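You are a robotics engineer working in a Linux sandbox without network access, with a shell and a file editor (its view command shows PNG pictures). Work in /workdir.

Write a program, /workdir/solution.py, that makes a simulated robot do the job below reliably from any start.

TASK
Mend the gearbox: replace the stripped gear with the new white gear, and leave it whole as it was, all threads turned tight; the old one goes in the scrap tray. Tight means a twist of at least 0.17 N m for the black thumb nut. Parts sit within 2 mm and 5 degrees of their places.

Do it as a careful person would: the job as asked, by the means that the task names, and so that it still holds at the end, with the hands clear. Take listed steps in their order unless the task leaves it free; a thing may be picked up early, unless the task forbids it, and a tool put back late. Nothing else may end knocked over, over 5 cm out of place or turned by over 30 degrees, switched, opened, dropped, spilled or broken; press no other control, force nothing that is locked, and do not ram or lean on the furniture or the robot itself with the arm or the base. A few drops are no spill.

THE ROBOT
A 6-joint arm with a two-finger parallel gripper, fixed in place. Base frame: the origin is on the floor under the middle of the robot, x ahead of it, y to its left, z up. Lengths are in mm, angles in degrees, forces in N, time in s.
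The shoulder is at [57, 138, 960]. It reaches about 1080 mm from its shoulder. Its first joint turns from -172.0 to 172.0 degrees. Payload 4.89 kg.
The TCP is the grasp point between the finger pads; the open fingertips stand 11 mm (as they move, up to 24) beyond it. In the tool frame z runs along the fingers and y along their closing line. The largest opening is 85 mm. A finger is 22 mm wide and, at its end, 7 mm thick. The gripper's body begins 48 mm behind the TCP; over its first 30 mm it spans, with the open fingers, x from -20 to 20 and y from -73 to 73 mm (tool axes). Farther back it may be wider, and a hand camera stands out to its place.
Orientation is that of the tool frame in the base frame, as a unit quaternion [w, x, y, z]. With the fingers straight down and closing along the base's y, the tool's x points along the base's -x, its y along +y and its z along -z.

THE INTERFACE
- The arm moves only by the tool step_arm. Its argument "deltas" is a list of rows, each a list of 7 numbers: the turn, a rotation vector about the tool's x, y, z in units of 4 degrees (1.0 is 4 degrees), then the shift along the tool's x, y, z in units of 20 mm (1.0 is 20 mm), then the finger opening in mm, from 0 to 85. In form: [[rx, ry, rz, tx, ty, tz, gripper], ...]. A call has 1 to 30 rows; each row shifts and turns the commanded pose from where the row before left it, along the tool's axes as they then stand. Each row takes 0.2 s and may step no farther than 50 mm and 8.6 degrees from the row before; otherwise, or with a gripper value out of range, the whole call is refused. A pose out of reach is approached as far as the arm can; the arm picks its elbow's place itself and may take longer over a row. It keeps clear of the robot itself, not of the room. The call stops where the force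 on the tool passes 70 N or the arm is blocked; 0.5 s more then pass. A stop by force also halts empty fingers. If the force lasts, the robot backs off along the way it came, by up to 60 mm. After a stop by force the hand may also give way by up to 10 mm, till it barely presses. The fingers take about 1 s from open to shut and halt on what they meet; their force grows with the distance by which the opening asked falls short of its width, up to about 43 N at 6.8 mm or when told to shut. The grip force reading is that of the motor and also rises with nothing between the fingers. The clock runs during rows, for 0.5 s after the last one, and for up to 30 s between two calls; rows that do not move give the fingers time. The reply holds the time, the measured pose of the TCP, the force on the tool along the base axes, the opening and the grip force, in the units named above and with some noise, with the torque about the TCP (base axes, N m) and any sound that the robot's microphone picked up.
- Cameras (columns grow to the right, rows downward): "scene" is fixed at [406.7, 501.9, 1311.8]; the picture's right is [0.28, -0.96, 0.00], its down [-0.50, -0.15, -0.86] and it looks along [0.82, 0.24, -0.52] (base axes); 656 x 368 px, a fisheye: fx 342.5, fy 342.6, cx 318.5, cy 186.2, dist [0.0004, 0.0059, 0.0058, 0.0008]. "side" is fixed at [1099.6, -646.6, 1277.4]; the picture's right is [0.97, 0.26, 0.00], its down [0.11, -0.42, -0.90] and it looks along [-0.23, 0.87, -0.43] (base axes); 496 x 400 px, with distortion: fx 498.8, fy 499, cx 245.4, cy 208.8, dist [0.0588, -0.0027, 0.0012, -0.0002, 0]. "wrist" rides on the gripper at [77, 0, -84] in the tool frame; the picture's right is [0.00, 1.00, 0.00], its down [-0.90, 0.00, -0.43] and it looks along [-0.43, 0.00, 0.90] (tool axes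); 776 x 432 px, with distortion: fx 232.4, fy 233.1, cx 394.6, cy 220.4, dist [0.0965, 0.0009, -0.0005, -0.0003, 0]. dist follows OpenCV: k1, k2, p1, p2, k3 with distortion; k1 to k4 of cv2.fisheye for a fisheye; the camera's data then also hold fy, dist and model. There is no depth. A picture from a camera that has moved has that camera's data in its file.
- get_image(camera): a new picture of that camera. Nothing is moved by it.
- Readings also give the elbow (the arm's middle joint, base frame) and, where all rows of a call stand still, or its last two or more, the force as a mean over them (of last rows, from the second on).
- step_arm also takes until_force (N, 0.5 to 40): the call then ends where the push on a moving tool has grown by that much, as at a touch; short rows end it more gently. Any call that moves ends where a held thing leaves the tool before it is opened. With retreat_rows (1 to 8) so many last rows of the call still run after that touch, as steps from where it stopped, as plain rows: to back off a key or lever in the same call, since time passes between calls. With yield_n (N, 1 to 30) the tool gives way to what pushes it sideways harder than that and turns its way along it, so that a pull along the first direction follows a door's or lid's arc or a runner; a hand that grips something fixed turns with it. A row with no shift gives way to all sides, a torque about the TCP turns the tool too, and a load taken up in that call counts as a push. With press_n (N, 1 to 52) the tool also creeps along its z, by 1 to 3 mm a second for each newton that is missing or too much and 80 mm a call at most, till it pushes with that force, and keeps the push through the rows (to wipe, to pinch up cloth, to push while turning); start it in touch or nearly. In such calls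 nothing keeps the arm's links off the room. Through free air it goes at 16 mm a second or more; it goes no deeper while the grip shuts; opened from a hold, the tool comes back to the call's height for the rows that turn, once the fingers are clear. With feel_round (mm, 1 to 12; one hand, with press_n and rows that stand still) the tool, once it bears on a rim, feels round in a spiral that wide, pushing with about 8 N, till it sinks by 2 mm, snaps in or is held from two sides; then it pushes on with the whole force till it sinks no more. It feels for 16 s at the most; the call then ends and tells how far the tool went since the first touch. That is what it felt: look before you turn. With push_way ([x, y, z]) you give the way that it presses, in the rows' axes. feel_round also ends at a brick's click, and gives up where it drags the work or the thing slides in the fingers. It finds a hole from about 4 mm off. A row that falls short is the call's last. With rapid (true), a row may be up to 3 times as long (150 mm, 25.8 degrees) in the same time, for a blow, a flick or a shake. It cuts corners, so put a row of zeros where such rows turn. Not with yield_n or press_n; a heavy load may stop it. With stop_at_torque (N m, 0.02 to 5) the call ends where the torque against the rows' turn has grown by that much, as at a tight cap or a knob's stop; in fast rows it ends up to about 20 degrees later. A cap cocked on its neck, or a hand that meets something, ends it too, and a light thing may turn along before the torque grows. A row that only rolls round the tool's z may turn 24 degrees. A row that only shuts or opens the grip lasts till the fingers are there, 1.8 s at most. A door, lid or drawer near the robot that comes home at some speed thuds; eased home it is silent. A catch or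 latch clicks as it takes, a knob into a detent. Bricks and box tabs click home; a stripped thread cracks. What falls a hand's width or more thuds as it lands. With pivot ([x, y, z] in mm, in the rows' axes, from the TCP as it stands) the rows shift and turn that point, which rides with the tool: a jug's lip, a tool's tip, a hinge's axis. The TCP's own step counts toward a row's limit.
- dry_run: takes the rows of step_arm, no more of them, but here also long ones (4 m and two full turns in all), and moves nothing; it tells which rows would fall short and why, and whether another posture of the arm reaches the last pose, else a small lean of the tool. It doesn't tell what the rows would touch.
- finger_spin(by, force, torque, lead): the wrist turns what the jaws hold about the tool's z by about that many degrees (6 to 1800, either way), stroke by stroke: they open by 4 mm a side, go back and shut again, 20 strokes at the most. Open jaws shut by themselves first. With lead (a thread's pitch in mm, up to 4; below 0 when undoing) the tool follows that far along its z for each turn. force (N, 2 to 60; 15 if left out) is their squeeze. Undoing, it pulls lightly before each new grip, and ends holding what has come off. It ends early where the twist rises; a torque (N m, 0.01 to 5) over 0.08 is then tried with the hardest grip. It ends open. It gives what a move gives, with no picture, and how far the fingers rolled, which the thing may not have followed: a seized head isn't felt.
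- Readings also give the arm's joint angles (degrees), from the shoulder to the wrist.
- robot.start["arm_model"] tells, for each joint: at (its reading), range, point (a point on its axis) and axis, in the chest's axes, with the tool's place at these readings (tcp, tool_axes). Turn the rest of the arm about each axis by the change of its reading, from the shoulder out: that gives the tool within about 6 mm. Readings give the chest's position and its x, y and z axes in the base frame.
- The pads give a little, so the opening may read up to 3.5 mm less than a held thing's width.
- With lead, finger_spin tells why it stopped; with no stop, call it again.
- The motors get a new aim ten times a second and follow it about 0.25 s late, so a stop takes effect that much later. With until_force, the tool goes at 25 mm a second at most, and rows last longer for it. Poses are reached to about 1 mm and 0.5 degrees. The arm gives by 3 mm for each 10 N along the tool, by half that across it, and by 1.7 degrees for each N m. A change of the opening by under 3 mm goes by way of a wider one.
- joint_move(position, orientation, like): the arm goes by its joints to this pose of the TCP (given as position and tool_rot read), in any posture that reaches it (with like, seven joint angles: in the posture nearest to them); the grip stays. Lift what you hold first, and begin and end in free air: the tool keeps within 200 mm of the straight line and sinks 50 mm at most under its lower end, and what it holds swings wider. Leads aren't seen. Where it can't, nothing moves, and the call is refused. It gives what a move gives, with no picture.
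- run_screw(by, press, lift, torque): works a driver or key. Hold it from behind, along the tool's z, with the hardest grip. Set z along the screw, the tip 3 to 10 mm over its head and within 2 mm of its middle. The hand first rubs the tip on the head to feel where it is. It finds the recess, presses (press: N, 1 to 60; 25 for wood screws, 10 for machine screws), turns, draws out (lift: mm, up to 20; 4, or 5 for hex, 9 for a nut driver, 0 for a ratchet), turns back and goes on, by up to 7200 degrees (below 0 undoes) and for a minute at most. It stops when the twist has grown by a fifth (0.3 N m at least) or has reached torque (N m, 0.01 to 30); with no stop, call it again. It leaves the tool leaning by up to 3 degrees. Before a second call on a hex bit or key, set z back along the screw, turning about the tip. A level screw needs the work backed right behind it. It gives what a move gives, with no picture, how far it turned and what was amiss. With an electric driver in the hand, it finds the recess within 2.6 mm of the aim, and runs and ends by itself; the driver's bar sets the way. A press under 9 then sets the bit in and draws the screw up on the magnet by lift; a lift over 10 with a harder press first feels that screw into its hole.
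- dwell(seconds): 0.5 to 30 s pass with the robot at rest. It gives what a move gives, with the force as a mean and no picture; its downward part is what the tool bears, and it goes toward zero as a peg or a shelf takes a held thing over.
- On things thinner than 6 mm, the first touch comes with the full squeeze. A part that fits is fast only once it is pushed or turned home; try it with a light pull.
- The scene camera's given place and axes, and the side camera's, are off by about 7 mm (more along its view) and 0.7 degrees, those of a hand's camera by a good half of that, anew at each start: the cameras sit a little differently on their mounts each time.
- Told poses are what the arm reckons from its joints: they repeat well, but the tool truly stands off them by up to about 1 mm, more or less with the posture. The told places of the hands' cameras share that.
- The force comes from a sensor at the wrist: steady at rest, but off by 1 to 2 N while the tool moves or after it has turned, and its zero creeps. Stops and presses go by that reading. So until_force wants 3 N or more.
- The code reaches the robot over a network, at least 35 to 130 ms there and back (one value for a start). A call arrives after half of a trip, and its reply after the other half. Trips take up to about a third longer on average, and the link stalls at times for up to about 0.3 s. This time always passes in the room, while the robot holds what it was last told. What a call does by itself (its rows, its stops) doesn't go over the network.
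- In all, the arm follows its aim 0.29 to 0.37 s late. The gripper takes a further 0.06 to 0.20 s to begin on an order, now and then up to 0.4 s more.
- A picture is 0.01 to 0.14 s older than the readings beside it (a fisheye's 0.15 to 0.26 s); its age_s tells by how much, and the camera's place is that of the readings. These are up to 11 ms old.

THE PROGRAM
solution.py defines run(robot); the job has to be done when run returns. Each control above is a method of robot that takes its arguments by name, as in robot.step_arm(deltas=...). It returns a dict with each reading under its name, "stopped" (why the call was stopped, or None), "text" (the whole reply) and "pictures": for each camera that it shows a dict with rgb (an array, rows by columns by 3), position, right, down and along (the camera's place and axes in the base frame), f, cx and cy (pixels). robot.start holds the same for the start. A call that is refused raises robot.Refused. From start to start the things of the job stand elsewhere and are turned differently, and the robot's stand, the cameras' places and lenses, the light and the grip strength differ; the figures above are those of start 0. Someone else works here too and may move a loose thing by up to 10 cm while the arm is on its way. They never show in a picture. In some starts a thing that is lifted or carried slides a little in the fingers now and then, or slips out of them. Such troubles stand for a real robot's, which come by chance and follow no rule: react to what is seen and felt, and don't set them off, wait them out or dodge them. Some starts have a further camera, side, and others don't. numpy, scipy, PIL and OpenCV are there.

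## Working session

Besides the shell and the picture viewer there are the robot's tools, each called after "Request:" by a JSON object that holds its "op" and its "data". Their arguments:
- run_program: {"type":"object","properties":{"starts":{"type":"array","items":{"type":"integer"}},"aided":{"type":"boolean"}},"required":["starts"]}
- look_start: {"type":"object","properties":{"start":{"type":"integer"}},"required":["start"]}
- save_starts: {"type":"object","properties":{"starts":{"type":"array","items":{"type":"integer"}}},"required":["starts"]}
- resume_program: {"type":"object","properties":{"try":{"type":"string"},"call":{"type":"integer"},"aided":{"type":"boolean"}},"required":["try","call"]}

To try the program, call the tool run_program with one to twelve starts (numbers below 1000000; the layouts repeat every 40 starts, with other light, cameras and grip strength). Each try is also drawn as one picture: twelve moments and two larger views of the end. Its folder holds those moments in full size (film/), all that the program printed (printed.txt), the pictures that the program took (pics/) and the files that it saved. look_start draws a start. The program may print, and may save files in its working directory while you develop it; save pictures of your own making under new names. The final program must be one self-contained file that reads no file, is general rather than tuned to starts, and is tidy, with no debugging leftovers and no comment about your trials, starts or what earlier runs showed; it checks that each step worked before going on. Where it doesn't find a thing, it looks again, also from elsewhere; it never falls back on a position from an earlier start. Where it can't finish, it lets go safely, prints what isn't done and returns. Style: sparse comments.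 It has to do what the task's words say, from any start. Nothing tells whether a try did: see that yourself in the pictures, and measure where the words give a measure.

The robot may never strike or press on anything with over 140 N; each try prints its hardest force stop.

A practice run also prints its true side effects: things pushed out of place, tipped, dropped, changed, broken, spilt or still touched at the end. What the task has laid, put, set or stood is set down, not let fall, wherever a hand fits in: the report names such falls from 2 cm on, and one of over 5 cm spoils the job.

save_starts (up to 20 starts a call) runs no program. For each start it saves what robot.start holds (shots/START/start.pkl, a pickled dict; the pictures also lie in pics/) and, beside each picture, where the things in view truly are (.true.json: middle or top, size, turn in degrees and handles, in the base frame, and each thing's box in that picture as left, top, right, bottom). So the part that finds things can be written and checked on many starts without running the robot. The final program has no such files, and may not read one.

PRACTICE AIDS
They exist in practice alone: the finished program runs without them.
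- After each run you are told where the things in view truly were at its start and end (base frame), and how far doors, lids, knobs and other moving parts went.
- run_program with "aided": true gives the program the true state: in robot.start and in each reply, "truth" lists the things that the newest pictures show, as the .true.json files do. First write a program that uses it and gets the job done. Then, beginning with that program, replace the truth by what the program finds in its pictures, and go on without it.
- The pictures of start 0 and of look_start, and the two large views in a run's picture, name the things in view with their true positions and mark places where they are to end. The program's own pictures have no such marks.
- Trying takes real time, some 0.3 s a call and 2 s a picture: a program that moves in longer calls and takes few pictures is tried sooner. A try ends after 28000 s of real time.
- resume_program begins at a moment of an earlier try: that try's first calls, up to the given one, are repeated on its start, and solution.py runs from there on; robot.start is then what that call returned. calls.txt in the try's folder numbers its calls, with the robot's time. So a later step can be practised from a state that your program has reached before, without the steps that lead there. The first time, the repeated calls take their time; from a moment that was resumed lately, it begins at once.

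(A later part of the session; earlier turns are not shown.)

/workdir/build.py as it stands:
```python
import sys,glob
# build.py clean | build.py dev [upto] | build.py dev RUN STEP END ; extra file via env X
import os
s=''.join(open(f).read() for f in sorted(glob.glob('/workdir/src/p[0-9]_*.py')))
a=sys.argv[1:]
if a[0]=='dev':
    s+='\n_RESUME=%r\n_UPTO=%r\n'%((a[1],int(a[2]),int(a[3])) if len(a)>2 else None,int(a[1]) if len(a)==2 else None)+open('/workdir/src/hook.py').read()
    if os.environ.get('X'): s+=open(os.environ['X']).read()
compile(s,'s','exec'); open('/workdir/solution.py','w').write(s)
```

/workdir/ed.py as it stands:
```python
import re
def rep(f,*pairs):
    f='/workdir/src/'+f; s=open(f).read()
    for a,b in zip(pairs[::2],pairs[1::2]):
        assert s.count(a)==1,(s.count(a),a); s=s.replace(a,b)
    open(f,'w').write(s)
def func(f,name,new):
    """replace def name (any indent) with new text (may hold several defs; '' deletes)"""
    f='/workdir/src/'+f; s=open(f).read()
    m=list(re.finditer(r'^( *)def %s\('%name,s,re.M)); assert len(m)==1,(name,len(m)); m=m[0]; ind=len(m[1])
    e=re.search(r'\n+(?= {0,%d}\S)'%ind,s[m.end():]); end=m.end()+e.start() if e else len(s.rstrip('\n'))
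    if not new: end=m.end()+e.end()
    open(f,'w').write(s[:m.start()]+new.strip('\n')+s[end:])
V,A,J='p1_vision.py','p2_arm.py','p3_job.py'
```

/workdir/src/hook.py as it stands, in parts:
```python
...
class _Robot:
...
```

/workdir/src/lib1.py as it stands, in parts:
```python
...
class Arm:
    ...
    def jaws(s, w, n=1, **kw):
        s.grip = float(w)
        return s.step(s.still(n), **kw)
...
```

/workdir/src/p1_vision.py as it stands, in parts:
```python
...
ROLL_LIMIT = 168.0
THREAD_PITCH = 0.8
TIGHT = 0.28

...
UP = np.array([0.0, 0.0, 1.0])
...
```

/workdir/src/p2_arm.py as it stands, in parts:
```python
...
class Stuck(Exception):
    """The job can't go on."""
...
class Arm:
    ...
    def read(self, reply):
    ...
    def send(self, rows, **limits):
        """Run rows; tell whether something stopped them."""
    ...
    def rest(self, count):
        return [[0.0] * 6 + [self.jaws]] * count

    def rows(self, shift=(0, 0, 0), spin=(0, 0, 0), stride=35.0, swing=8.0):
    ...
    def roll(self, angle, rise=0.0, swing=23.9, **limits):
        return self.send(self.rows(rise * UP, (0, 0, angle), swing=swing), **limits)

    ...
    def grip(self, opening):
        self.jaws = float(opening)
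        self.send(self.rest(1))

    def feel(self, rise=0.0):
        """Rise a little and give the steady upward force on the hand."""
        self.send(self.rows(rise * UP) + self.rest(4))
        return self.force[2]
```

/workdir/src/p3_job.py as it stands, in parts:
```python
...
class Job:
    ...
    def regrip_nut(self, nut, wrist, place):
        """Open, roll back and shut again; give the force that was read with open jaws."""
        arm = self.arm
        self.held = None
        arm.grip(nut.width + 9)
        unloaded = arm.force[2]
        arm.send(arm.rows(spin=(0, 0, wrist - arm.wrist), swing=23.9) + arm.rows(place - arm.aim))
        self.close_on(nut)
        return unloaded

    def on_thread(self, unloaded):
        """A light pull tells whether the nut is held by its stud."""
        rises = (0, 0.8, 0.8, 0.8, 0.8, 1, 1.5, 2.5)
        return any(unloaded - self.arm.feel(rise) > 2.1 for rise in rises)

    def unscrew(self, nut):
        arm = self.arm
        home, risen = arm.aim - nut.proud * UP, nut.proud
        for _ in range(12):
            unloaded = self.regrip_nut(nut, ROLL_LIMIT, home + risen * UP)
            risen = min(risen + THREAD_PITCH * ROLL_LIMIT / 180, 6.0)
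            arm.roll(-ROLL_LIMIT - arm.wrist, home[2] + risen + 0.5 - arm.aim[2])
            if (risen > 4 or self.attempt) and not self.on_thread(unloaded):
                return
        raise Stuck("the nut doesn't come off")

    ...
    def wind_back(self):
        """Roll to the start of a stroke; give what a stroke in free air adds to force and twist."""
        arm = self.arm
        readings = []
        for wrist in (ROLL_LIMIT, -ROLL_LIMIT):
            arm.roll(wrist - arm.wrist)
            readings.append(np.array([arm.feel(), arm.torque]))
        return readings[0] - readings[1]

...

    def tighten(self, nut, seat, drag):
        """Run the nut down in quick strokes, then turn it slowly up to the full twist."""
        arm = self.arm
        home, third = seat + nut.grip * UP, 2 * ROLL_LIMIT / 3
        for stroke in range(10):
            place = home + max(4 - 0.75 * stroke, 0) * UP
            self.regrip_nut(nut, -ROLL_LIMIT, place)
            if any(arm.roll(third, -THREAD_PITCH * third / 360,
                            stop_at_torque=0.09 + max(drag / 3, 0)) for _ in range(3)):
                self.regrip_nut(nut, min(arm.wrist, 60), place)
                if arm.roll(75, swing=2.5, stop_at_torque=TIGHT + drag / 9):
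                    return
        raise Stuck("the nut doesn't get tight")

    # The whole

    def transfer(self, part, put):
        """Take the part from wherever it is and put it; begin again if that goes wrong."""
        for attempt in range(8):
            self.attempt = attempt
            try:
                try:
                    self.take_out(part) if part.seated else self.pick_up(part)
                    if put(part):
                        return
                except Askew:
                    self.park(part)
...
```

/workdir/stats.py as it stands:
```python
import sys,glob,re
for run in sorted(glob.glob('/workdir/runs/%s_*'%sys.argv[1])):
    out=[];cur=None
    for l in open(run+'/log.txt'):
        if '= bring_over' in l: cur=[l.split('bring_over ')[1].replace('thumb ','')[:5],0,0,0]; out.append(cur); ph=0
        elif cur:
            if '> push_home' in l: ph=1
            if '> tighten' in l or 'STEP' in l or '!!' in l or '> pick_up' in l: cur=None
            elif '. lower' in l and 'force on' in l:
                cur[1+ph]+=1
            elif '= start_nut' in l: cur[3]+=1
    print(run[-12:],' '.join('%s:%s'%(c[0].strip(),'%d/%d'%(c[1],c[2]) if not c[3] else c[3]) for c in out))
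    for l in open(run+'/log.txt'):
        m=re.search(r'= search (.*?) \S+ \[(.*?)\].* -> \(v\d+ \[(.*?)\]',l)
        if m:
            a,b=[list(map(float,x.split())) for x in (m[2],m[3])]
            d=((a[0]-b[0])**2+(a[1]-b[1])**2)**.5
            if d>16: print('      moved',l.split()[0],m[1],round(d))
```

```bash
cd /workdir; cat > tight.py <<'E'
import sys,glob,re
for d in sorted(glob.glob('runs/%s*'%sys.argv[1])):
    t=open(d+'/log.txt').read()
    for m in re.finditer(r'= wind_back -> \[(.*?)\].*?> tighten(.*?)\. level',t,re.S):
        L=re.findall(r'\. (\w+) (\d+) \(.*? ([\d.]+)\) q6 ([-\d.]+) F \[.*?([-\d.]+)\] T \[.*?([-\d.]+)\] o ([\d.]+) ([\d.]+) (\w*)',m[2])
        n=sum(l[0]=='regrip_nut' for l in L)
        st=[f"{l[3]}:{l[5]}" for l in L if l[8]]
        print(d[9:],'drag',m[1].split()[1],'regrips',n,'stops',*st,'| last grip',L[-3][3],L[-3][5],'end',L[-2][3],L[-2][5],'open',L[-1][3],L[-1][5],'=> turn %.0f dT %.2f'%(float(L[-2][3])-float(L[-3][3]),float(L[-2][5])-float(L[-1][5])))
E
python tight.py 019; python stats.py 019; grep -E "^(31[5-9]|320|33[6-9]|34[01]) " runs/019_start45/log.txt | grep -E "TRUE gearbox c|measure|fit" | cut -c1-170
```

```text
start31 drag 0.03 regrips 7 stops -14.40:-0.05 9.70:-0.15 | last grip -14.60 0.05 end 9.70 -0.15 open 9.60 0.0 => turn 24 dT -0.15
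start31 drag 0.05 regrips 7 stops -4.60:-0.05 16.10:-0.22 | last grip -4.40 0.01 end 16.10 -0.22 open 15.80 0.01 => turn 20 dT -0.23
start37 drag 0.04 regrips 7 stops -5.80:-0.06 19.70:-0.23 | last grip -5.80 0.08 end 19.70 -0.23 open 19.10 0.01 => turn 26 dT -0.24
start37 drag -0.01 regrips 7 stops -6.50:-0.12 8.90:-0.24 | last grip -6.50 0.02 end 8.90 -0.24 open 8.30 0.0 => turn 15 dT -0.24
start38 drag 0.27 regrips 7 stops 4.00:-0.04 19.00:-0.14 | last grip 4.20 0.08 end 19.00 -0.14 open 18.80 0.02 => turn 15 dT -0.16
start38 drag 0.28 regrips 7 stops 6.10:-0.04 28.10:-0.06 | last grip 6.00 0.1 end 28.10 -0.06 open 28.00 0.03 => turn 22 dT -0.09
start39 drag 0.12 regrips 7 stops -7.30:-0.11 7.60:-0.2 | last grip -7.60 0.0 end 7.60 -0.2 open 6.90 0.02 => turn 15 dT -0.22
start39 drag 0.12 regrips 7 stops -10.00:-0.05 11.00:-0.21 | last grip -10.20 0.02 end 11.00 -0.21 open 10.90 0.01 => turn 21 dT -0.22
start40 drag -0.12 regrips 7 stops -12.40:-0.13 9.00:-0.21 | last grip -12.30 0.02 end 9.00 -0.21 open 8.40 -0.01 => turn 21 dT -0.20
start40 drag -0.11 regrips 7 stops -3.20:-0.14 6.40:-0.13 | last grip -3.20 -0.03 end 6.40 -0.13 open 5.90 0.0 => turn 10 dT -0.13
start41 drag -0.09 regrips 7 stops -1.80:-0.15 17.30:-0.27 | last grip -2.10 -0.05 end 17.30 -0.27 open 16.60 -0.02 => turn 19 dT -0.25
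start41 drag -0.1 regrips 7 stops -9.80:-0.11 7.40:-0.19 | last grip -9.90 -0.04 end 7.40 -0.19 open 6.80 0.0 => turn 17 dT -0.19
start42 drag -0.09 regrips 7 stops -8.60:-0.16 4.20:-0.07 | last grip -8.70 0.04 end 4.20 -0.07 open 4.20 -0.02 => turn 13 dT -0.05
start42 drag -0.08 regrips 7 stops -7.40:-0.16 6.50:-0.22 | last grip -7.30 0.0 end 6.50 -0.22 open 6.40 -0.01 => turn 14 dT -0.21
start43 drag -0.11 regrips 7 stops -15.30:-0.08 23.80:-0.28 | last grip -15.30 -0.03 end 23.80 -0.28 open 23.20 -0.02 => turn 39 dT -0.26
start43 drag -0.15 regrips 7 stops -4.70:-0.19 6.80:-0.18 | last grip -4.80 -0.01 end 6.80 -0.18 open 6.50 -0.02 => turn 12 dT -0.16
start44 drag 0.21 regrips 7 stops 4.20:-0.11 20.90:-0.23 | last grip 4.10 0.08 end 20.90 -0.23 open 20.30 0.0 => turn 17 dT -0.23
start44 drag 0.17 regrips 7 stops -10.30:-0.1 12.00:-0.11 | last grip -10.50 0.06 end 12.00 -0.11 open 11.80 0.0 => turn 22 dT -0.11
start45 drag 0.08 regrips 7 stops -9.30:-0.15 6.10:-0.2 | last grip -9.20 0.05 end 6.10 -0.2 open 5.50 0.0 => turn 15 dT -0.20
start45 drag 0.09 regrips 7 stops -5.10:-0.1 15.00:-0.24 | last grip -5.10 -0.02 end 15.00 -0.24 open 14.60 0.01 => turn 20 dT -0.25
start46 drag 0. regrips 7 stops -14.20:-0.1 5.70:-0.1 | last grip -14.60 -0.09 end 5.70 -0.1 open 5.10 -0.01 => turn 20 dT -0.09
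start46 drag 0.01 regrips 7 stops -15.40:-0.04 13.40:-0.13 | last grip -15.20 0.01 end 13.40 -0.13 open 13.00 0.01 => turn 29 dT -0.14
start47 drag 0.33 regrips 7 stops 0.70:-0.09 13.30:-0.16 | last grip 0.70 0.07 end 13.30 -0.16 open 12.70 0.0 => turn 13 dT -0.16
start47 drag 0.33 regrips 7 stops -3.00:-0.08 7.50:-0.18 | last grip -3.30 0.06 end 7.50 -0.18 open 6.90 0.0 => turn 11 dT -0.18
/019_start31 white:0/1 blue:0/1 green:0/1 cover:0/1 right:1 left:1
      moved 204 scrap tray 18
      moved 331 right thumb nut 68
/019_start37 white:0/1 blue:0/1 green:0/1 cover:0/1 right:1 left:1
/019_start38 white:0/1 blue:0/1 green:0/1 cover:0/1 right:1 left:1
/019_start39 white:0/1 blue:0/1 green:0/1 cover:0/1 right:1 left:1
/019_start40 white:0/1 blue:0/1 green:0/1 cover:0/1 right:1 left:1
/019_start41 white:0/3 blue:0/1 green:4/1 cover:0/1 right:1 left:1
/019_start42 white:0/2 blue:0/1 green:0/1 cover:0/1 right:1 left:1
/019_start43 white:0/1 blue:0/1 green:0/1 cover:0/1 right:1 left:1
/019_start44 white:0/1 blue:0/1 green:0/4 cover:0/1 right:1 left:1
/019_start45 white:0/1 blue:0/1 green:3/1 cover:0/1 right:1 left:1
/019_start46 white:0/1 blue:0/1 green:0/1 cover:0/1 right:1 left:1
/019_start47 white:0/1 blue:0/1 green:0/1 cover:0/1 right:1 left:1
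315 578    TRUE gearbox cover (489.0, 662.0, 750.0, -112.0, 0)
315 578   = fit (v315) S164 [489.23 662.93 749.96 248.77] -> ([489.16 662.83 749.96 248.45] 1.00)
315 578   = fit (v315) S164 [489.23 662.93 746.96 248.77] -> ([489.34 662.63 746.96 248.48] 0.52)
315 578   = fit (v315) S164 [489.23 662.93 752.96 248.77] -> ([489.05 662.83 752.96 248.42] 0.62)
315 578   = fit (v315) S164 [489.23 662.93 743.96 248.77] -> ([489.05 662.6  743.96 248.71] 0.29)
315 578   = fit (v315) S164 [489.23 662.93 755.96 248.77] -> ([488.55 663.42 755.96 248.36] 0.42)
315 578   = measure_held cover v315 [489.52 662.81 749.96 248.77] -> [489.16 662.83 749.96 248.45]
316 580 > fit_part cover
318 584    TRUE gearbox cover (774.0, 376.0, 855.0, 24.0, 0)
318 584   = fit (v318) S168 [740.05 360.89 750.   293.69] -> ([740.21 361.28 750.56 293.72] 1.00)
320 587    TRUE gearbox cover (740.0, 361.0, 855.0, -66.0, 0)
320 587   = fit (v320) S164 [739.74 361.04 857.36 293.88] -> ([739.52 361.05 857.36 293.59] 0.59)
320 587   = fit (v320) S164 [739.74 361.04 854.36 293.88] -> ([739.84 361.   854.36 293.73] 0.95)
320 587   = fit (v320) S164 [739.74 361.04 860.36 293.88] -> ([738.92 361.   860.36 293.54] 0.41)
320 587   = fit (v320) S164 [739.74 361.04 851.36 293.88] -> ([740.04 360.57 851.36 293.78] 0.56)
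320 587   = fit (v320) S164 [739.74 361.04 863.36 293.88] -> ([738.42 360.9  863.36 293.56] 0.37)
320 587   = measure_held cover v320 [739.71 361.03 857.36 293.88] -> [739.84 361.   854.36 293.73]
336 617    TRUE gearbox cover (488.0, 662.0, 750.0, -112.0, 0)
336 617   = fit (v336) S164 [488.25 662.4  749.88 248.62] -> ([488.08 662.16 749.88 248.12] 1.00)
336 617   = fit (v336) S164 [488.25 662.4  746.88 248.62] -> ([488.12 661.96 746.88 248.1 ] 0.48)
336 617   = fit (v336) S164 [488.25 662.4  752.88 248.62] -> ([488.1  662.48 752.88 248.09] 0.62)
336 617   = fit (v336) S164 [488.25 662.4  743.88 248.62] -> ([487.65 661.96 743.88 248.32] 0.33)
336 617   = fit (v336) S164 [488.25 662.4  755.88 248.62] -> ([488.64 662.3  755.88 248.26] 0.39)
336 617   = measure_held cover v336 [488.68 662.22 749.88 248.62] -> [488.08 662.16 749.88 248.12]
337 619 > fit_part cover
339 623    TRUE gearbox cover (775.0, 377.0, 857.0, 23.0, 0)
339 623   = fit (v339) S168 [740.21 361.28 750.   293.72] -> ([740.21 360.86 750.39 293.68] 1.00)
341 626    TRUE gearbox cover (740.0, 361.0, 857.0, -66.0, 0)
341 626   = fit (v341) S164 [740.3  361.18 859.98 293.71] -> ([740.03 361.42 859.98 293.71] 0.64)
341 626   = fit (v341) S164 [740.3  361.18 856.98 293.71] -> ([740.28 361.25 856.98 293.71] 0.96)
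341 626   = fit (v341) S164 [740.3  361.18 862.98 293.71] -> ([739.5  361.04 862.98 293.55] 0.35)
341 626   = fit (v341) S164 [740.3  361.18 853.98 293.71] -> ([740.46 360.77 853.98 293.79] 0.57)
341 626   = fit (v341) S164 [740.3  361.18 865.98 293.71] -> ([739.27 361.39 865.98 293.89] 0.34)
341 626   = measure_held cover v341 [740.23 361.15 859.98 293.71] -> [740.28 361.25 856.98 293.71]
```

```bash
cd /workdir; for s in 47 42; do awk '/STEP 11/,/STEP 12/' runs/019_start$s/log.txt | awk '/bring_over/,0' | grep -v TRUE | cut -c1-150 | sed -E 's/ +\. / /; s/row.*/STOP/' | (sed -n '1,20p' ); echo ...; awk '/STEP 11/,/STEP 12/' runs/019_start$s/log.txt | grep -E "  \. " | cut -c1-150 | sed -E 's/ +\. / /; s/row.*/STOP/' | tail -14; done
```

```text
330 599   = bring_over right thumb nut -> 313.92
331 601 roll 5 (788.70 440.90 886.00) q6 168.00 F [-0.1, 1.3, 1.7] T [-0.32, -0.11, 0.29] o 23.60 43.10  
332 603 feel 5 (788.80 440.90 886.10) q6 167.80 F [-0.42, 1.85, 1.86] T [-0.35, -0.12, 0.3] o 23.60 44.00  
333 607 roll 15 (789.10 441.20 885.60) q6 -167.70 F [-0.4, -0.2, -0.3] T [0.05, -0.04, -0.04] o 23.60 43.70  
334 608 feel 5 (789.20 441.10 885.60) q6 -168.00 F [-0.52, -0.54, -0.14] T [0.12, -0.07, -0.03] o 23.60 43.70  
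334 608   = wind_back -> [2.   0.33]
335 611 lower 7 (788.80 441.30 855.80) q6 -168.00 F [0.3, -0.2, 0.5] T [0.04, 0.03, 0.01] o 23.60 43.90  
336 612 settle 2 (789.20 440.10 855.80) q6 -167.40 F [0.5, -0.1, 0.4] T [0.0, 0.05, 0.0] o 23.60 43.00  
337 613 settle 2 (788.70 441.30 855.90) q6 -168.00 F [0.4, 0.5, 0.2] T [-0.07, 0.03, 0.0] o 23.60 43.00  
338 614 settle 2 (789.80 440.70 855.90) q6 -168.10 F [0.0, 0.6, 0.0] T [-0.08, -0.01, 0.0] o 23.60 43.50  
339 616 lower 12 (789.70 441.10 851.80) q6 -168.10 F [-0.4, 0.8, 0.4] T [-0.1, 0.03, 0.04] o 23.20 44.10 STOP
340 617 level 1 (789.70 441.20 851.80) q6 -168.00 F [0.0, 0.5, 2.8] T [-0.19, 0.04, 0.03] o 23.20 43.80  
341 621 roll 15 (789.60 441.10 850.80) q6 168.50 F [0.8, 1.7, 5.0] T [-0.39, -0.03, 0.35] o 23.20 44.40  
342 622 feel 5 (789.60 441.10 850.80) q6 168.50 F [0.78, 1.34, 4.4] T [-0.33, -0.02, 0.36] o 23.20 44.10  
343 624 feel 5 (789.60 441.20 850.80) q6 168.30 F [0.88, 1.41, 2.39] T [-0.33, -0.11, 0.33] o 23.20 43.50  
344 626 feel 5 (789.60 441.20 850.80) q6 168.30 F [0.67, 1.2, -0.29] T [-0.35, -0.02, 0.34] o 23.20 44.00  
344 626   = on_thread 2.00 -> True
344 626   = start_nut right thumb nut [789.32 441.02 820.  ] 2.00 -> True
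344 626 > tighten right thumb nut [789.32 441.02 820.  ] 0.33
345 628 grip 1 (789.60 441.20 851.60) q6 168.30 F [0.63, 1.57, 1.5] T [-0.37, 0.02, 0.34] o 33.10 0.00  
...
373 686 roll 5 (789.20 440.60 847.80) q6 56.00 F [1.0, 1.4, 0.4] T [-0.28, 0.04, 0.15] o 23.60 44.10  
374 688 roll 5 (789.00 440.50 847.50) q6 167.70 F [-0.6, 2.5, 0.4] T [-0.25, -0.16, 0.1] o 23.60 44.00  
375 689 grip 1 (789.00 440.50 847.50) q6 167.60 F [-0.2, -0.12, 0.44] T [-0.02, -0.06, 0.1] o 33.10 0.00  
376 693 regrip_nut 16 (789.30 441.10 847.80) q6 -167.70 F [-0.3, -1.6, -1.6] T [0.33, 0.03, -0.22] o 33.10 0.20  
377 695 grip 1 (789.40 440.60 847.90) q6 -167.60 F [-0.25, -2.63, -1.22] T [0.36, 0.07, -0.23] o 23.20 43.50  
378 696 roll 5 (788.90 440.20 847.70) q6 -55.30 F [-1.6, -3.5, 1.1] T [-0.09, -0.19, 0.09] o 23.20 43.70  
379 698 roll 5 (788.80 440.50 847.60) q6 0.70 F [0.7, 1.9, 0.5] T [-0.09, 0.05, -0.09] o 23.20 44.30 STOP
380 699 grip 1 (788.80 440.60 847.60) q6 0.60 F [0.07, 0.48, 0.32] T [-0.19, -0.02, 0.07] o 33.10 0.10  
381 700 regrip_nut 2 (789.30 441.00 847.00) q6 0.60 F [0.4, 1.1, 0.5] T [-0.18, 0.02, 0.08] o 33.10 0.00  
382 702 grip 1 (789.60 440.80 846.70) q6 0.70 F [0.3, -0.68, 0.83] T [-0.21, 0.02, 0.07] o 23.20 44.00  
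383 705 roll 30 (789.40 440.50 846.70) q6 13.30 F [0.4, 0.8, -0.4] T [-0.17, -0.15, -0.16] o 23.20 43.90 STOP
384 706 grip 1 (789.40 440.50 846.70) q6 12.70 F [-0.04, 0.41, 0.06] T [-0.09, 0.0, 0.0] o 38.30 0.00  
385 707 level 2 (789.30 440.50 886.10) q6 12.70 F [0.0, 0.1, -0.1] T [-0.02, 0.01, -0.02] o 38.30 0.20  
386 709 go 6 (756.70 528.30 886.70) q6 -15.90 F [-0.01, 0.25, 0.08] T [0.04, 0.05, -0.06] o 38.30 0.10  
334 575   = bring_over right thumb nut -> 298.89
335 577 roll 4 (812.20 395.80 885.50) q6 168.20 F [-4.4, 2.9, 4.7] T [-0.42, -0.6, -0.04] o 24.10 43.80  
336 578 feel 5 (812.20 395.80 885.40) q6 168.00 F [-4.27, 3.17, 4.51] T [-0.47, -0.55, -0.04] o 24.10 43.20  
337 582 roll 15 (811.90 395.80 885.50) q6 -167.50 F [4.9, -3.2, -5.7] T [0.42, 0.68, 0.06] o 24.10 44.00  
338 584 feel 5 (812.10 395.80 885.60) q6 -167.90 F [4.81, -3.33, -5.64] T [0.43, 0.69, 0.05] o 24.10 43.80  
338 584   = wind_back -> [10.15 -0.09]
339 586 lower 7 (812.10 396.00 855.80) q6 -167.90 F [-0.6, 0.0, 0.3] T [0.0, -0.08, 0.01] o 24.10 43.80  
340 588 lower 12 (811.80 395.70 851.30) q6 -167.80 F [-0.9, -0.2, 0.3] T [-0.05, -0.02, -0.02] o 24.10 44.00 STOP
341 589 level 1 (811.70 395.70 851.30) q6 -167.80 F [-0.3, 0.4, 2.1] T [-0.09, -0.01, -0.01] o 24.10 44.10  
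342 592 roll 15 (811.90 395.70 850.50) q6 168.40 F [-7.7, 5.3, 12.2] T [-1.0, -1.22, -0.08] o 24.10 43.90  
343 594 feel 5 (811.90 395.70 850.50) q6 168.50 F [-7.96, 5.45, 12.42] T [-0.95, -1.21, -0.07] o 24.10 43.90  
344 596 feel 5 (811.90 395.70 850.50) q6 168.20 F [-8.26, 7.08, 10.1] T [-1.0, -1.19, -0.13] o 24.10 43.60  
345 597 feel 5 (811.90 395.80 850.50) q6 168.30 F [-7.95, 5.17, 7.93] T [-1.05, -1.27, -0.13] o 24.10 43.90  
345 597   = on_thread 10.15 -> True
345 597   = start_nut right thumb nut [812.61 396.16 820.  ] 10.15 -> True
345 597 > tighten right thumb nut [812.61 396.16 820.  ] -0.09
346 599 grip 1 (811.80 395.80 851.00) q6 168.30 F [-8.58, 6.58, 9.21] T [-0.96, -1.21, -0.11] o 32.80 0.10  
347 602 regrip_nut 16 (813.20 396.50 850.90) q6 -168.10 F [0.3, 0.8, -0.3] T [-0.11, 0.03, 0.0] o 32.80 0.10  
348 604 grip 1 (813.00 395.90 851.10) q6 -168.10 F [0.02, -0.93, -0.17] T [-0.07, -0.01, 0.01] o 23.80 43.80  
349 606 roll 5 (812.30 395.50 851.00) q6 -56.40 F [-4.6, -2.8, 2.6] T [-0.32, -0.38, 0.01] o 23.80 43.90  
...
374 655 roll 5 (812.60 396.30 848.00) q6 56.10 F [-3.0, 2.9, 4.5] T [-0.61, -0.54, -0.01] o 24.10 43.70  
375 656 roll 5 (813.20 396.40 847.70) q6 168.10 F [-2.7, 1.6, 3.1] T [-0.23, -0.45, -0.01] o 24.10 44.00  
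376 657 grip 1 (813.20 396.40 847.70) q6 168.10 F [-3.11, 1.97, 3.22] T [-0.28, -0.43, -0.02] o 32.80 0.10  
377 661 regrip_nut 16 (813.10 396.50 847.50) q6 -168.20 F [6.2, -5.1, -7.2] T [0.7, 0.87, 0.07] o 32.80 0.00  
378 663 grip 1 (813.10 396.20 847.60) q6 -168.20 F [6.0, -5.78, -6.87] T [0.35, 0.82, 0.08] o 23.80 43.50  
379 664 roll 5 (812.80 396.00 847.40) q6 -56.30 F [-2.8, -1.7, 2.8] T [-0.4, -0.33, 0.0] o 23.80 44.00  
380 666 roll 5 (812.40 396.10 847.60) q6 -8.60 F [-2.5, 1.1, 1.5] T [-0.22, -0.3, -0.16] o 23.00 43.70 STOP
381 667 grip 1 (812.40 396.30 847.70) q6 -9.20 F [-1.99, 1.05, 1.69] T [-0.19, -0.27, 0.0] o 33.10 0.10  
382 668 regrip_nut 2 (812.40 396.20 847.70) q6 -8.70 F [-2.0, 1.6, 2.0] T [-0.22, -0.29, -0.01] o 33.10 0.00  
383 669 grip 1 (812.50 396.10 847.70) q6 -8.70 F [-1.84, 1.1, 1.68] T [-0.46, -0.35, 0.04] o 23.00 44.10  
384 672 roll 30 (812.40 396.10 847.70) q6 4.20 F [0.0, -0.6, 0.3] T [-0.17, -0.06, -0.07] o 23.00 43.90 STOP
385 673 grip 1 (812.40 396.10 847.60) q6 4.20 F [-0.59, 0.16, 0.74] T [-0.04, -0.07, -0.02] o 38.50 0.10  
386 674 level 2 (812.80 396.30 886.30) q6 4.20 F [-0.7, 0.6, 0.1] T [-0.09, -0.09, -0.01] o 38.50 0.00  
387 676 go 5 (803.80 488.60 886.00) q6 -4.30 F [-0.33, -0.02, 0.18] T [0.03, -0.02, -0.01] o 38.50 0.10  
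```

```bash
cd /workdir; cat > /tmp/e.py <<'E'
import sys; sys.path.insert(0,'/workdir')
from ed import *
rep(J,'''        """Open, roll back and shut again; give the force that was read with open jaws."""''',
'''        """Open, roll back and shut again; give the force that was read with open jaws."""''')
func(J,'tighten','''    def tighten(self, nut, seat, drag):
        """Run the nut down in quick strokes until it bears on the cover."""
        arm = self.arm
        home, third = seat + nut.grip * UP, 2 * ROLL_LIMIT / 3
        for stroke in range(10):
            place = home + max(4 - 0.75 * stroke, 0) * UP
            self.regrip_nut(nut, -ROLL_LIMIT, place)
            bears = any(arm.roll(third, -THREAD_PITCH * third / 360,
                                 stop_at_torque=0.09 + max(drag / 3, 0)) for _ in range(3))
            if bears and self.twist_tight(nut, place, drag):
                return
        raise Stuck("the nut doesn't get tight")

    def twist_tight(self, nut, place, drag):
        """Turn by little steps until the steady twist is well over the one asked for."""
        arm = self.arm
        wrist = arm.wrist
        _, unloaded = self.regrip_nut(nut, min(wrist, 80), place)
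        twists = []
        for _ in range(20):
            _, torque = arm.feel(roll=4)
            twists.append(torque - unloaded - drag * (arm.wrist - wrist) / (2 * ROLL_LIMIT))
            if twists[-1] > TIGHT + 0.11 or sum(twist > TIGHT + 0.04 for twist in twists) > 3:
                return True
        return False
''')
rep(J,'''give the force that was read with open jaws."""''','''give the force and twist read with open jaws."""''',
"        unloaded = arm.force[2]\n","        unloaded = arm.force[2], arm.torque\n",
"unloaded - self.arm.feel(rise) > 2.1","unloaded - self.arm.feel(rise)[0] > 2.1",
"            unloaded = self.regrip_nut(","            unloaded, _ = self.regrip_nut(",
"readings.append(np.array([arm.feel(), arm.torque]))","readings.append(arm.feel())")
func(A,'feel','''    def feel(self, rise=0.0, roll=0.0):
        """Move a little and give the steady upward force and twist on the hand."""
        self.send(self.rows(rise * UP, (0, 0, roll)) + self.rest(4))
        return np.array([self.force[2], self.torque])
''')
rep(V,"TIGHT = 0.28","TIGHT = 0.17")
E
python /tmp/e.py; python build.py dev 019_start42 11 14; grep "STEP 11" runs/019_start42/log.txt runs/019_start38/log.txt
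```

```text
runs/019_start42/log.txt:316 552 STEP 11
runs/019_start38/log.txt:303 564 STEP 11
```

Request:
{"op": "resume_program", "data": {"try": "019_start42", "call": 316, "aided": true}}

```text
start 42: the program ran to its end; ended at 858 s after 185 calls; force stops 0; side effects: none; picture: runs/020_start42/film.png
truly, at the start (base frame, mm): gearbox frame middle [771.0, 470.0, 788.0], turned -61.0 degrees; gearbox cover middle [771.0, 470.0, 824.0], turned -61.0 degrees; white gear middle [591.0, 590.0, 768.0], turned 117.0 degrees; blue gear middle [776.0, 460.0, 805.0], turned -61.0 degrees; green gear middle [793.0, 430.0, 809.0], turned -61.0 degrees; black thumb nut middle [730.0, 545.0, 826.0], turned -61.0 degrees; black thumb nut middle [812.0, 395.0, 826.0], turned -61.0 degrees; stripped gear middle [762.0, 491.0, 801.0], turned -61.0 degrees; tray scrap top [774.0, 222.0, 754.0], turned -47.0 degrees; scrap tray middle [774.0, 222.0, 760.0], turned -47.0 degrees
truly, at the end (base frame, mm): gearbox frame middle [770.0, 472.0, 788.0], turned -61.0 degrees; gearbox cover middle [770.0, 472.0, 824.0], turned -61.0 degrees; white gear middle [759.0, 492.0, 801.0], turned 12.0 degrees; blue gear middle [775.0, 462.0, 805.0], turned -63.0 degrees; green gear middle [792.0, 432.0, 809.0], turned -45.0 degrees; black thumb nut middle [729.0, 546.0, 826.0], turned 73.0 degrees; black thumb nut middle [810.0, 397.0, 826.0], turned 64.0 degrees; stripped gear middle [777.0, 220.0, 768.0], turned -90.0 degrees; tray scrap top [774.0, 222.0, 754.0], turned -47.0 degrees; white knight middle [853.0, 554.0, 770.0], turned 59.0 degrees; white rook middle [843.0, 565.0, 770.0], turned -16.0 degrees; white queen middle [875.0, 533.0,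 772.0], turned -33.0 degrees; white bishop middle [865.0, 544.0, 771.0], turned -16.0 degrees; white king middle [886.0, 522.0, 773.0], turned -45.0 degrees; white bishop middle [897.0, 511.0, 771.0], turned -19.0 degrees; white pawn middle [865.0, 566.0, 768.0], turned -46.0 degrees
truly, parts that move: carton lid turns from 0 (shut) to 150 (open) degrees: -0 at the start, -0 to -0 on the way, -0 at the end
end 185 857.8
```

```bash
cd /workdir; d=$(ls -d runs/020*); echo $d; grep -E -B16 "= twist_tight" $d/log.txt | cut -c1-150 | sed -E 's/ +\. / /; s/row.*/STOP/'
```

```text
runs/020_start42
68 669 grip 1 (811.70 397.00 847.40) q6 -16.50 F [-1.28, 0.92, 1.54] T [-0.1, -0.16, -0.02] o 33.10 0.10  
69 670 regrip_nut 2 (811.70 396.90 847.40) q6 -15.90 F [-1.1, 0.8, 1.7] T [-0.09, -0.16, -0.03] o 33.10 0.00  
70 671 grip 1 (811.50 396.80 847.50) q6 -16.00 F [-2.58, 2.4, 2.03] T [0.07, -0.12, -0.04] o 23.00 43.40  
71 673 feel 5 (811.50 396.70 847.50) q6 -12.30 F [-1.99, 1.42, 2.08] T [-0.28, -0.32, 0.01] o 23.00 43.50  
72 675 feel 5 (811.50 396.80 847.50) q6 -8.00 F [-2.05, 0.93, 2.14] T [-0.3, -0.41, 0.01] o 23.00 43.90  
73 676 feel 5 (811.50 396.70 847.40) q6 -4.20 F [-2.47, 2.54, 2.27] T [-0.38, -0.42, 0.04] o 23.00 44.20  
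74 678 feel 5 (811.40 396.80 847.40) q6 -0.10 F [-2.82, 4.12, 2.46] T [-0.21, -0.39, 0.08] o 23.00 44.00  
75 680 feel 5 (811.40 396.80 847.40) q6 3.90 F [-3.32, 4.82, 2.61] T [-0.25, -0.31, 0.07] o 23.00 44.10  
76 681 feel 5 (811.30 396.70 847.40) q6 7.90 F [-3.64, 4.93, 2.9] T [0.02, -0.34, -0.06] o 23.00 44.10  
77 683 feel 5 (811.30 396.80 847.40) q6 11.80 F [-5.21, 4.92, 3.34] T [-0.28, -0.34, 0.1] o 23.00 43.70  
78 685 feel 5 (811.20 396.80 847.40) q6 15.80 F [-3.86, 5.65, 3.21] T [0.14, -0.28, 0.07] o 23.00 44.00  
79 686 feel 5 (811.40 396.80 847.40) q6 19.60 F [-5.77, 4.78, 3.68] T [-0.12, -0.41, 0.18] o 23.00 43.50  
80 688 feel 5 (811.30 396.80 847.30) q6 23.70 F [-3.73, 5.53, 3.51] T [-0.24, -0.38, 0.16] o 23.00 44.00  
81 690 feel 5 (811.40 396.70 847.30) q6 27.50 F [-6.22, 2.35, 4.2] T [-0.2, -0.39, 0.17] o 23.80 44.30  
82 691 feel 5 (811.30 396.70 847.20) q6 31.60 F [-3.75, 2.82, 4.09] T [-0.06, -0.46, 0.16] o 23.80 44.20  
83 693 feel 5 (811.50 396.60 847.20) q6 35.40 F [-6.16, 1.11, 4.21] T [-0.39, -0.53, 0.25] o 23.80 43.80  
83 693   = twist_tight right thumb nut [811.83 396.51 847.25] -0.08 -> True
--
159 821 feel 5 (728.70 546.80 848.00) q6 9.50 F [-3.43, 5.86, 3.17] T [-0.4, -0.4, 0.11] o 23.00 43.70  
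160 822 feel 5 (728.70 546.80 847.90) q6 13.40 F [-3.44, 6.27, 3.44] T [-0.28, -0.19, 0.07] o 23.00 44.00  
161 824 feel 5 (728.70 546.80 847.90) q6 17.40 F [-3.71, 5.91, 3.51] T [-0.04, -0.26, 0.11] o 23.00 44.00  
162 826 feel 5 (728.70 546.70 847.90) q6 21.20 F [-3.86, 6.28, 3.82] T [-0.03, -0.33, 0.18] o 23.80 44.10  
163 828 feel 5 (728.70 546.70 847.90) q6 25.20 F [-4.38, 5.92, 3.87] T [-0.07, -0.37, 0.13] o 23.80 44.00  
164 829 feel 5 (728.60 546.70 847.80) q6 29.40 F [-3.96, 6.48, 3.81] T [-0.55, -0.38, 0.23] o 23.80 43.70  
165 831 feel 5 (728.60 546.60 847.80) q6 33.20 F [-4.46, 6.45, 3.89] T [-0.53, -0.45, 0.22] o 23.80 43.80  
166 832 feel 5 (728.60 546.60 847.70) q6 37.10 F [-4.49, 6.56, 4.54] T [-0.43, -0.49, 0.25] o 23.80 43.80  
167 834 feel 5 (728.90 546.60 847.70) q6 41.30 F [-4.55, 7.16, 4.41] T [-0.46, -0.43, 0.12] o 24.10 44.00  
168 836 feel 5 (729.20 546.40 847.60) q6 45.60 F [-4.55, 7.25, 4.76] T [-0.42, -0.5, 0.11] o 24.10 43.70  
169 838 feel 5 (729.60 546.40 847.50) q6 49.70 F [-4.13, 3.68, 4.76] T [-0.4, -0.46, 0.07] o 24.10 44.30  
170 839 feel 5 (729.60 546.40 847.40) q6 53.80 F [-4.28, 2.97, 4.83] T [-0.71, -0.52, -0.04] o 23.80 43.30  
171 841 feel 5 (729.60 546.30 847.40) q6 57.70 F [-4.61, 3.22, 5.0] T [-0.45, -0.61, -0.01] o 23.80 43.70  
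172 842 feel 5 (729.50 546.30 847.40) q6 61.50 F [-4.86, 3.23, 5.23] T [-0.49, -0.69, 0.12] o 23.00 43.50  
173 844 feel 5 (729.50 546.20 847.40) q6 65.10 F [-4.93, 3.09, 5.45] T [-0.64, -0.47, 0.16] o 23.80 43.60  
174 846 feel 5 (729.40 546.20 847.40) q6 69.30 F [-4.94, 3.49, 5.29] T [-0.53, -0.69, 0.22] o 23.80 43.90  
174 846   = twist_tight left thumb nut [729.5  546.18 847.25] -0.10 -> True
```

```bash
cd /workdir; cat > /tmp/x.py <<'E'

def run(robot):
    r=_Robot(robot); job=Job(r); arm=job.arm
    def yaw():
        t=r.get_image(camera='wrist')['truth']
        return [x['yaw'] for x in t if ('nut' in x['name'] and x['centre'][2]>800) or x['name']=='gearbox frame']
    def p(tag): print(tag,'q6',arm.wrist,'Tz',arm.torque,'o',arm.opening,'F',arm.force,yaw())
    arm.jaws=0.0; p('start')
    arm.grip(33); p('open'); arm.grip(0); p('shut')
    arm.roll(-50,swing=4); p('back50')
    arm.grip(33); arm.feel(); p('open'); arm.grip(0); p('shut')
    for k in range(26):
        arm.roll(4); a=arm.torque; b=r.get_image(camera='wrist'); arm.send(arm.rest(3)); p('step %.2f %s'%(a,b.get('ft_torque')))
    arm.grip(33); arm.feel(); p('open'); arm.grip(0); p('shut')
    for k in range(14):
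        arm.roll(-6); a=arm.torque; arm.send(arm.rest(3)); p('back %.2f'%a)
    arm.grip(33); arm.feel(); p('open')
    rep=robot.finger_spin(by=120,force=40,torque=0.3,lead=0.8); arm.read(rep); print(rep['text']); p('spin')
E
X=/tmp/x.py python build.py dev
```

```text
(no output)
```

Request:
{"op": "resume_program", "data": {"try": "019_start42", "call": 384, "aided": true}}

```text
start 42: the program crashed; ended at 672 s after 0 calls; force stops 0; side effects: gb nut1 is still touched; picture: runs/021_start42/film.png
truly, at the start (base frame, mm): gearbox frame middle [771.0, 470.0, 788.0], turned -61.0 degrees; gearbox cover middle [771.0, 470.0, 824.0], turned -61.0 degrees; white gear middle [591.0, 590.0, 768.0], turned 117.0 degrees; blue gear middle [776.0, 460.0, 805.0], turned -61.0 degrees; green gear middle [793.0, 430.0, 809.0], turned -61.0 degrees; black thumb nut middle [730.0, 545.0, 826.0], turned -61.0 degrees; black thumb nut middle [812.0, 395.0, 826.0], turned -61.0 degrees; stripped gear middle [762.0, 491.0, 801.0], turned -61.0 degrees; tray scrap top [774.0, 222.0, 754.0], turned -47.0 degrees; scrap tray middle [774.0, 222.0, 760.0], turned -47.0 degrees
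truly, at the end (base frame, mm): gearbox frame middle [772.0, 470.0, 788.0], turned -61.0 degrees; gearbox cover middle [772.0, 470.0, 824.0], turned -61.0 degrees; white gear middle [761.0, 491.0, 801.0], turned 13.0 degrees; blue gear middle [777.0, 461.0, 805.0], turned -63.0 degrees; green gear middle [794.0, 430.0, 809.0], turned -43.0 degrees; black thumb nut middle [652.0, 485.0, 756.0], turned -57.0 degrees; black thumb nut middle [813.0, 396.0, 826.0], turned 92.0 degrees; stripped gear middle [777.0, 220.0, 768.0], turned -90.0 degrees; tray scrap top [774.0, 222.0, 754.0], turned -47.0 degrees; white rook middle [919.0, 489.0, 770.0], turned -53.0 degrees; white knight middle [908.0, 500.0, 770.0], turned 49.0 degrees; white king middle [886.0, 522.0, 773.0], turned -45.0 degrees; white queen middle [875.0, 533.0, 772.0], turned -33.0 degrees; wooden piece tray middle [952.0, 366.0, 757.0], turned -41.0 degrees; white pawn middle [930.0, 500.0, 768.0], turned -17.0 degrees; white bishop middle [865.0, 544.0, 771.0], turned -16.0 degrees
Traceback (most recent call last):
  File "solution.py", line 1373, in run
    r=_Robot(robot); job=Job(r); arm=job.arm
                         ~~~^^^
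  File "solution.py", line 669, in __init__
    picture = robot.start["pictures"]["wrist"]
              ~~~~~~~~~~~~~~~~~~~~~~~^^^^^^^^^
KeyError: 'wrist'
```

```bash
cd /workdir && cat /tmp/x.py && cat build.py && wc -l src/*.py && cat src/p2_arm.py
```

```text
def run(robot):
    r=_Robot(robot); job=Job(r); arm=job.arm
    def yaw():
        t=r.get_image(camera='wrist')['truth']
        return [x['yaw'] for x in t if ('nut' in x['name'] and x['centre'][2]>800) or x['name']=='gearbox frame']
    def p(tag): print(tag,'q6',arm.wrist,'Tz',arm.torque,'o',arm.opening,'F',arm.force,yaw())
    arm.jaws=0.0; p('start')
    arm.grip(33); p('open'); arm.grip(0); p('shut')
    arm.roll(-50,swing=4); p('back50')
    arm.grip(33); arm.feel(); p('open'); arm.grip(0); p('shut')
    for k in range(26):
        arm.roll(4); a=arm.torque; b=r.get_image(camera='wrist'); arm.send(arm.rest(3)); p('step %.2f %s'%(a,b.get('ft_torque')))
    arm.grip(33); arm.feel(); p('open'); arm.grip(0); p('shut')
    for k in range(14):
        arm.roll(-6); a=arm.torque; arm.send(arm.rest(3)); p('back %.2f'%a)
    arm.grip(33); arm.feel(); p('open')
    rep=robot.finger_spin(by=120,force=40,torque=0.3,lead=0.8); arm.read(rep); print(rep['text']); p('spin')
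import sys,glob
# build.py clean | build.py dev [upto] | build.py dev RUN STEP END ; extra file via env X
import os
s=''.join(open(f).read() for f in sorted(glob.glob('/workdir/src/p[0-9]_*.py')))
a=sys.argv[1:]
if a[0]=='dev':
    s+='\n_RESUME=%r\n_UPTO=%r\n'%((a[1],int(a[2]),int(a[3])) if len(a)>2 else None,int(a[1]) if len(a)==2 else None)+open('/workdir/src/hook.py').read()
    if os.environ.get('X'): s+=open(os.environ['X']).read()
compile(s,'s','exec'); open('/workdir/solution.py','w').write(s)
  104 src/ba.py
   31 src/ba2.py
   29 src/cam0.py
   25 src/dev.py
   76 src/hook.py
   45 src/lib0.py
   58 src/lib1.py
  440 src/p1_vision.py
  143 src/p2_arm.py
  708 src/p3_job.py
 1659 total


# The arm

class Stuck(Exception):
    """The job can't go on."""


class Lost(Exception):
    """The part isn't in the fingers."""


class Askew(Exception):
    """The part sits badly in the fingers and wants a new grip."""


def hand_axes(heading, lean=0.0):
    """Fingers down, the camera trailing `heading`, the tips leaning toward it."""
    return turn(heading) @ np.diag([-1.0, 1.0, -1.0]) @ small_turn([0.0, -lean, 0.0])


def heading_of(axes):
    return np.degrees(np.arctan2(-axes[0, 1], axes[1, 1]))


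def lean_of(axes):
    return np.degrees(np.arcsin(axes[:, 2] @ direction(heading_of(axes))))


def rotation_between(start, end):
    return Rotation.from_matrix(start.T @ end).as_rotvec(degrees=True)


def within_reach(place, lean=0.0):
    reach = UPRIGHT_REACH + 4 * lean - 0.45 * max(place[2] - TRAVEL, 0)
    return place - max(apart(place, ARM_AXIS) - reach, 0) * direction(bearing(place))


class Arm:
    """Moves in base coordinates, and keeps track of the pose that it has commanded."""

    def __init__(self, robot):
        self.robot = robot
        self.jaws = 85.0
        self.read(robot.start)
        self.aim, self.aim_axes = self.place, self.axes
        self.open_space = self.place

    def read(self, reply):
        self.place = np.array(reply["position"], float)
        self.axes = Rotation.from_quat(np.roll(reply["tool_rot"], -1)).as_matrix()
        self.heading = heading_of(self.axes)
        self.force = np.array(reply.get("mean force", reply["contact_force"]), float)
        self.torque = reply["ft_torque"][2]
        self.opening = reply["opening"]
        self.wrist = reply["joint angles"][-1]

    def send(self, rows, **limits):
        """Run rows; tell whether something stopped them."""
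        for first in range(0, len(rows), 30):
            reply = self.robot.step_arm(deltas=rows[first:first + 30], **limits)
            self.read(reply)
            empty = self.jaws == 0 and (self.opening < 2 or "left the tool" in reply["text"])
            if empty or reply["stopped"] or "out of reach" in reply["text"]:
                self.aim, self.aim_axes = self.place, self.axes
                if empty:
                    raise Lost
                if reply["stopped"] and not limits:
                    raise Stuck(f"the arm was stopped: {reply['stopped']}")
                return bool(reply["stopped"])
        return False

    def rest(self, count):
        return [[0.0] * 6 + [self.jaws]] * count

    def rows(self, shift=(0, 0, 0), spin=(0, 0, 0), stride=35.0, swing=8.0):
        count = int(np.ceil(max(np.linalg.norm(shift) / stride, np.linalg.norm(spin) / swing, 1)))
        spin = np.divide(spin, count)
        rows = []
        for step in np.diff(np.outer(np.arange(count + 1) / count, shift).round(1), axis=0):
            rows.append([*(spin / 4).tolist(), *(step @ self.aim_axes / 20).tolist(), self.jaws])
            self.aim, self.aim_axes = self.aim + step, self.aim_axes @ small_turn(spin)
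        return rows

    def roll(self, angle, rise=0.0, swing=23.9, **limits):
        return self.send(self.rows(rise * UP, (0, 0, angle), swing=swing), **limits)

    def wrist_for(self, place, heading):
        """The last joint's angle with the hand at that place and heading."""
        return wrap(self.wrist + bearing(place) - bearing(self.place) + self.heading - heading)

    def go(self, place, heading, lean=0.0):
        """Up, across and down; a long roll is made at the end that has more room."""
        if self.aim[2] < min(place[2], TRAVEL) - 1:
            self.level(min(place[2], TRAVEL))
        wrist = self.wrist_for(place, heading)
        heading += wrist - np.clip(wrist, -ROLL_LIMIT, ROLL_LIMIT)
        origin, start, first_lean = self.aim, heading_of(self.aim_axes), lean_of(self.aim_axes)
        roll = self.wrist_for(place, heading) - self.wrist - bearing(place) + bearing(self.place)
        roll += wrap(start - heading - roll)
        way = at(place, max(place[2], min(origin[2], TRAVEL))) - origin
        count = int(max(np.linalg.norm(way) / 35, abs(lean - first_lean) / 7)) + 1
        on_the_way = np.clip(roll, -7.5 * count, 7.5 * count)
        early = late = 0.0
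        if lean or (first_lean < 3
                    and apart(origin, self.open_space) < apart(place, self.open_space)):
            early = roll - on_the_way
        else:
            late = roll - on_the_way
        rows = self.rows(spin=(0, 0, early), swing=23.9) if early else []
        for share in np.arange(1, count + 1) / count:
            axes = hand_axes(start - early - share * on_the_way,
                             first_lean + share * (lean - first_lean))
            rows += self.rows(origin + share * way - self.aim,
                              rotation_between(self.aim_axes, axes), 45, 8.4)
        rows += self.rows(spin=(0, 0, late), swing=23.9) if late else []
        self.send(rows + self.rows(place - self.aim) + self.rest(1))
        self.aim = self.place + np.clip(self.aim - self.place, -0.7, 0.7)

    def level(self, z, stride=25.0):
        self.send(self.rows((z - self.aim[2]) * UP, stride=stride))

    def lower(self, z, stride=5.0, force=8.0):
        """Go down to `z` or to a touch; tell whether it touched."""
        return self.send(self.rows((z - self.aim[2]) * UP, stride=stride), until_force=force)

    def settle(self, target, axes, point=(0, 0, 0), lever=10.0):
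        """Nudge until the readings put `point` of the hand on `target`."""
        for _ in range(3):
            miss = at(target - self.place - self.axes @ point, 0)
            twist = rotation_between(self.axes, axes)
            if apart(miss, (0, 0)) + lever * abs(np.radians(twist[2])) < 0.3 + lever / 600:
                break
            self.send(self.rows(0.8 * miss, 0.7 * twist) + self.rest(1))

    def grip(self, opening):
        self.jaws = float(opening)
        self.send(self.rest(1))

    def feel(self, rise=0.0, roll=0.0):
        """Move a little and give the steady upward force and twist on the hand."""
        self.send(self.rows(rise * UP, (0, 0, roll)) + self.rest(4))
        return np.array([self.force[2], self.torque])
```

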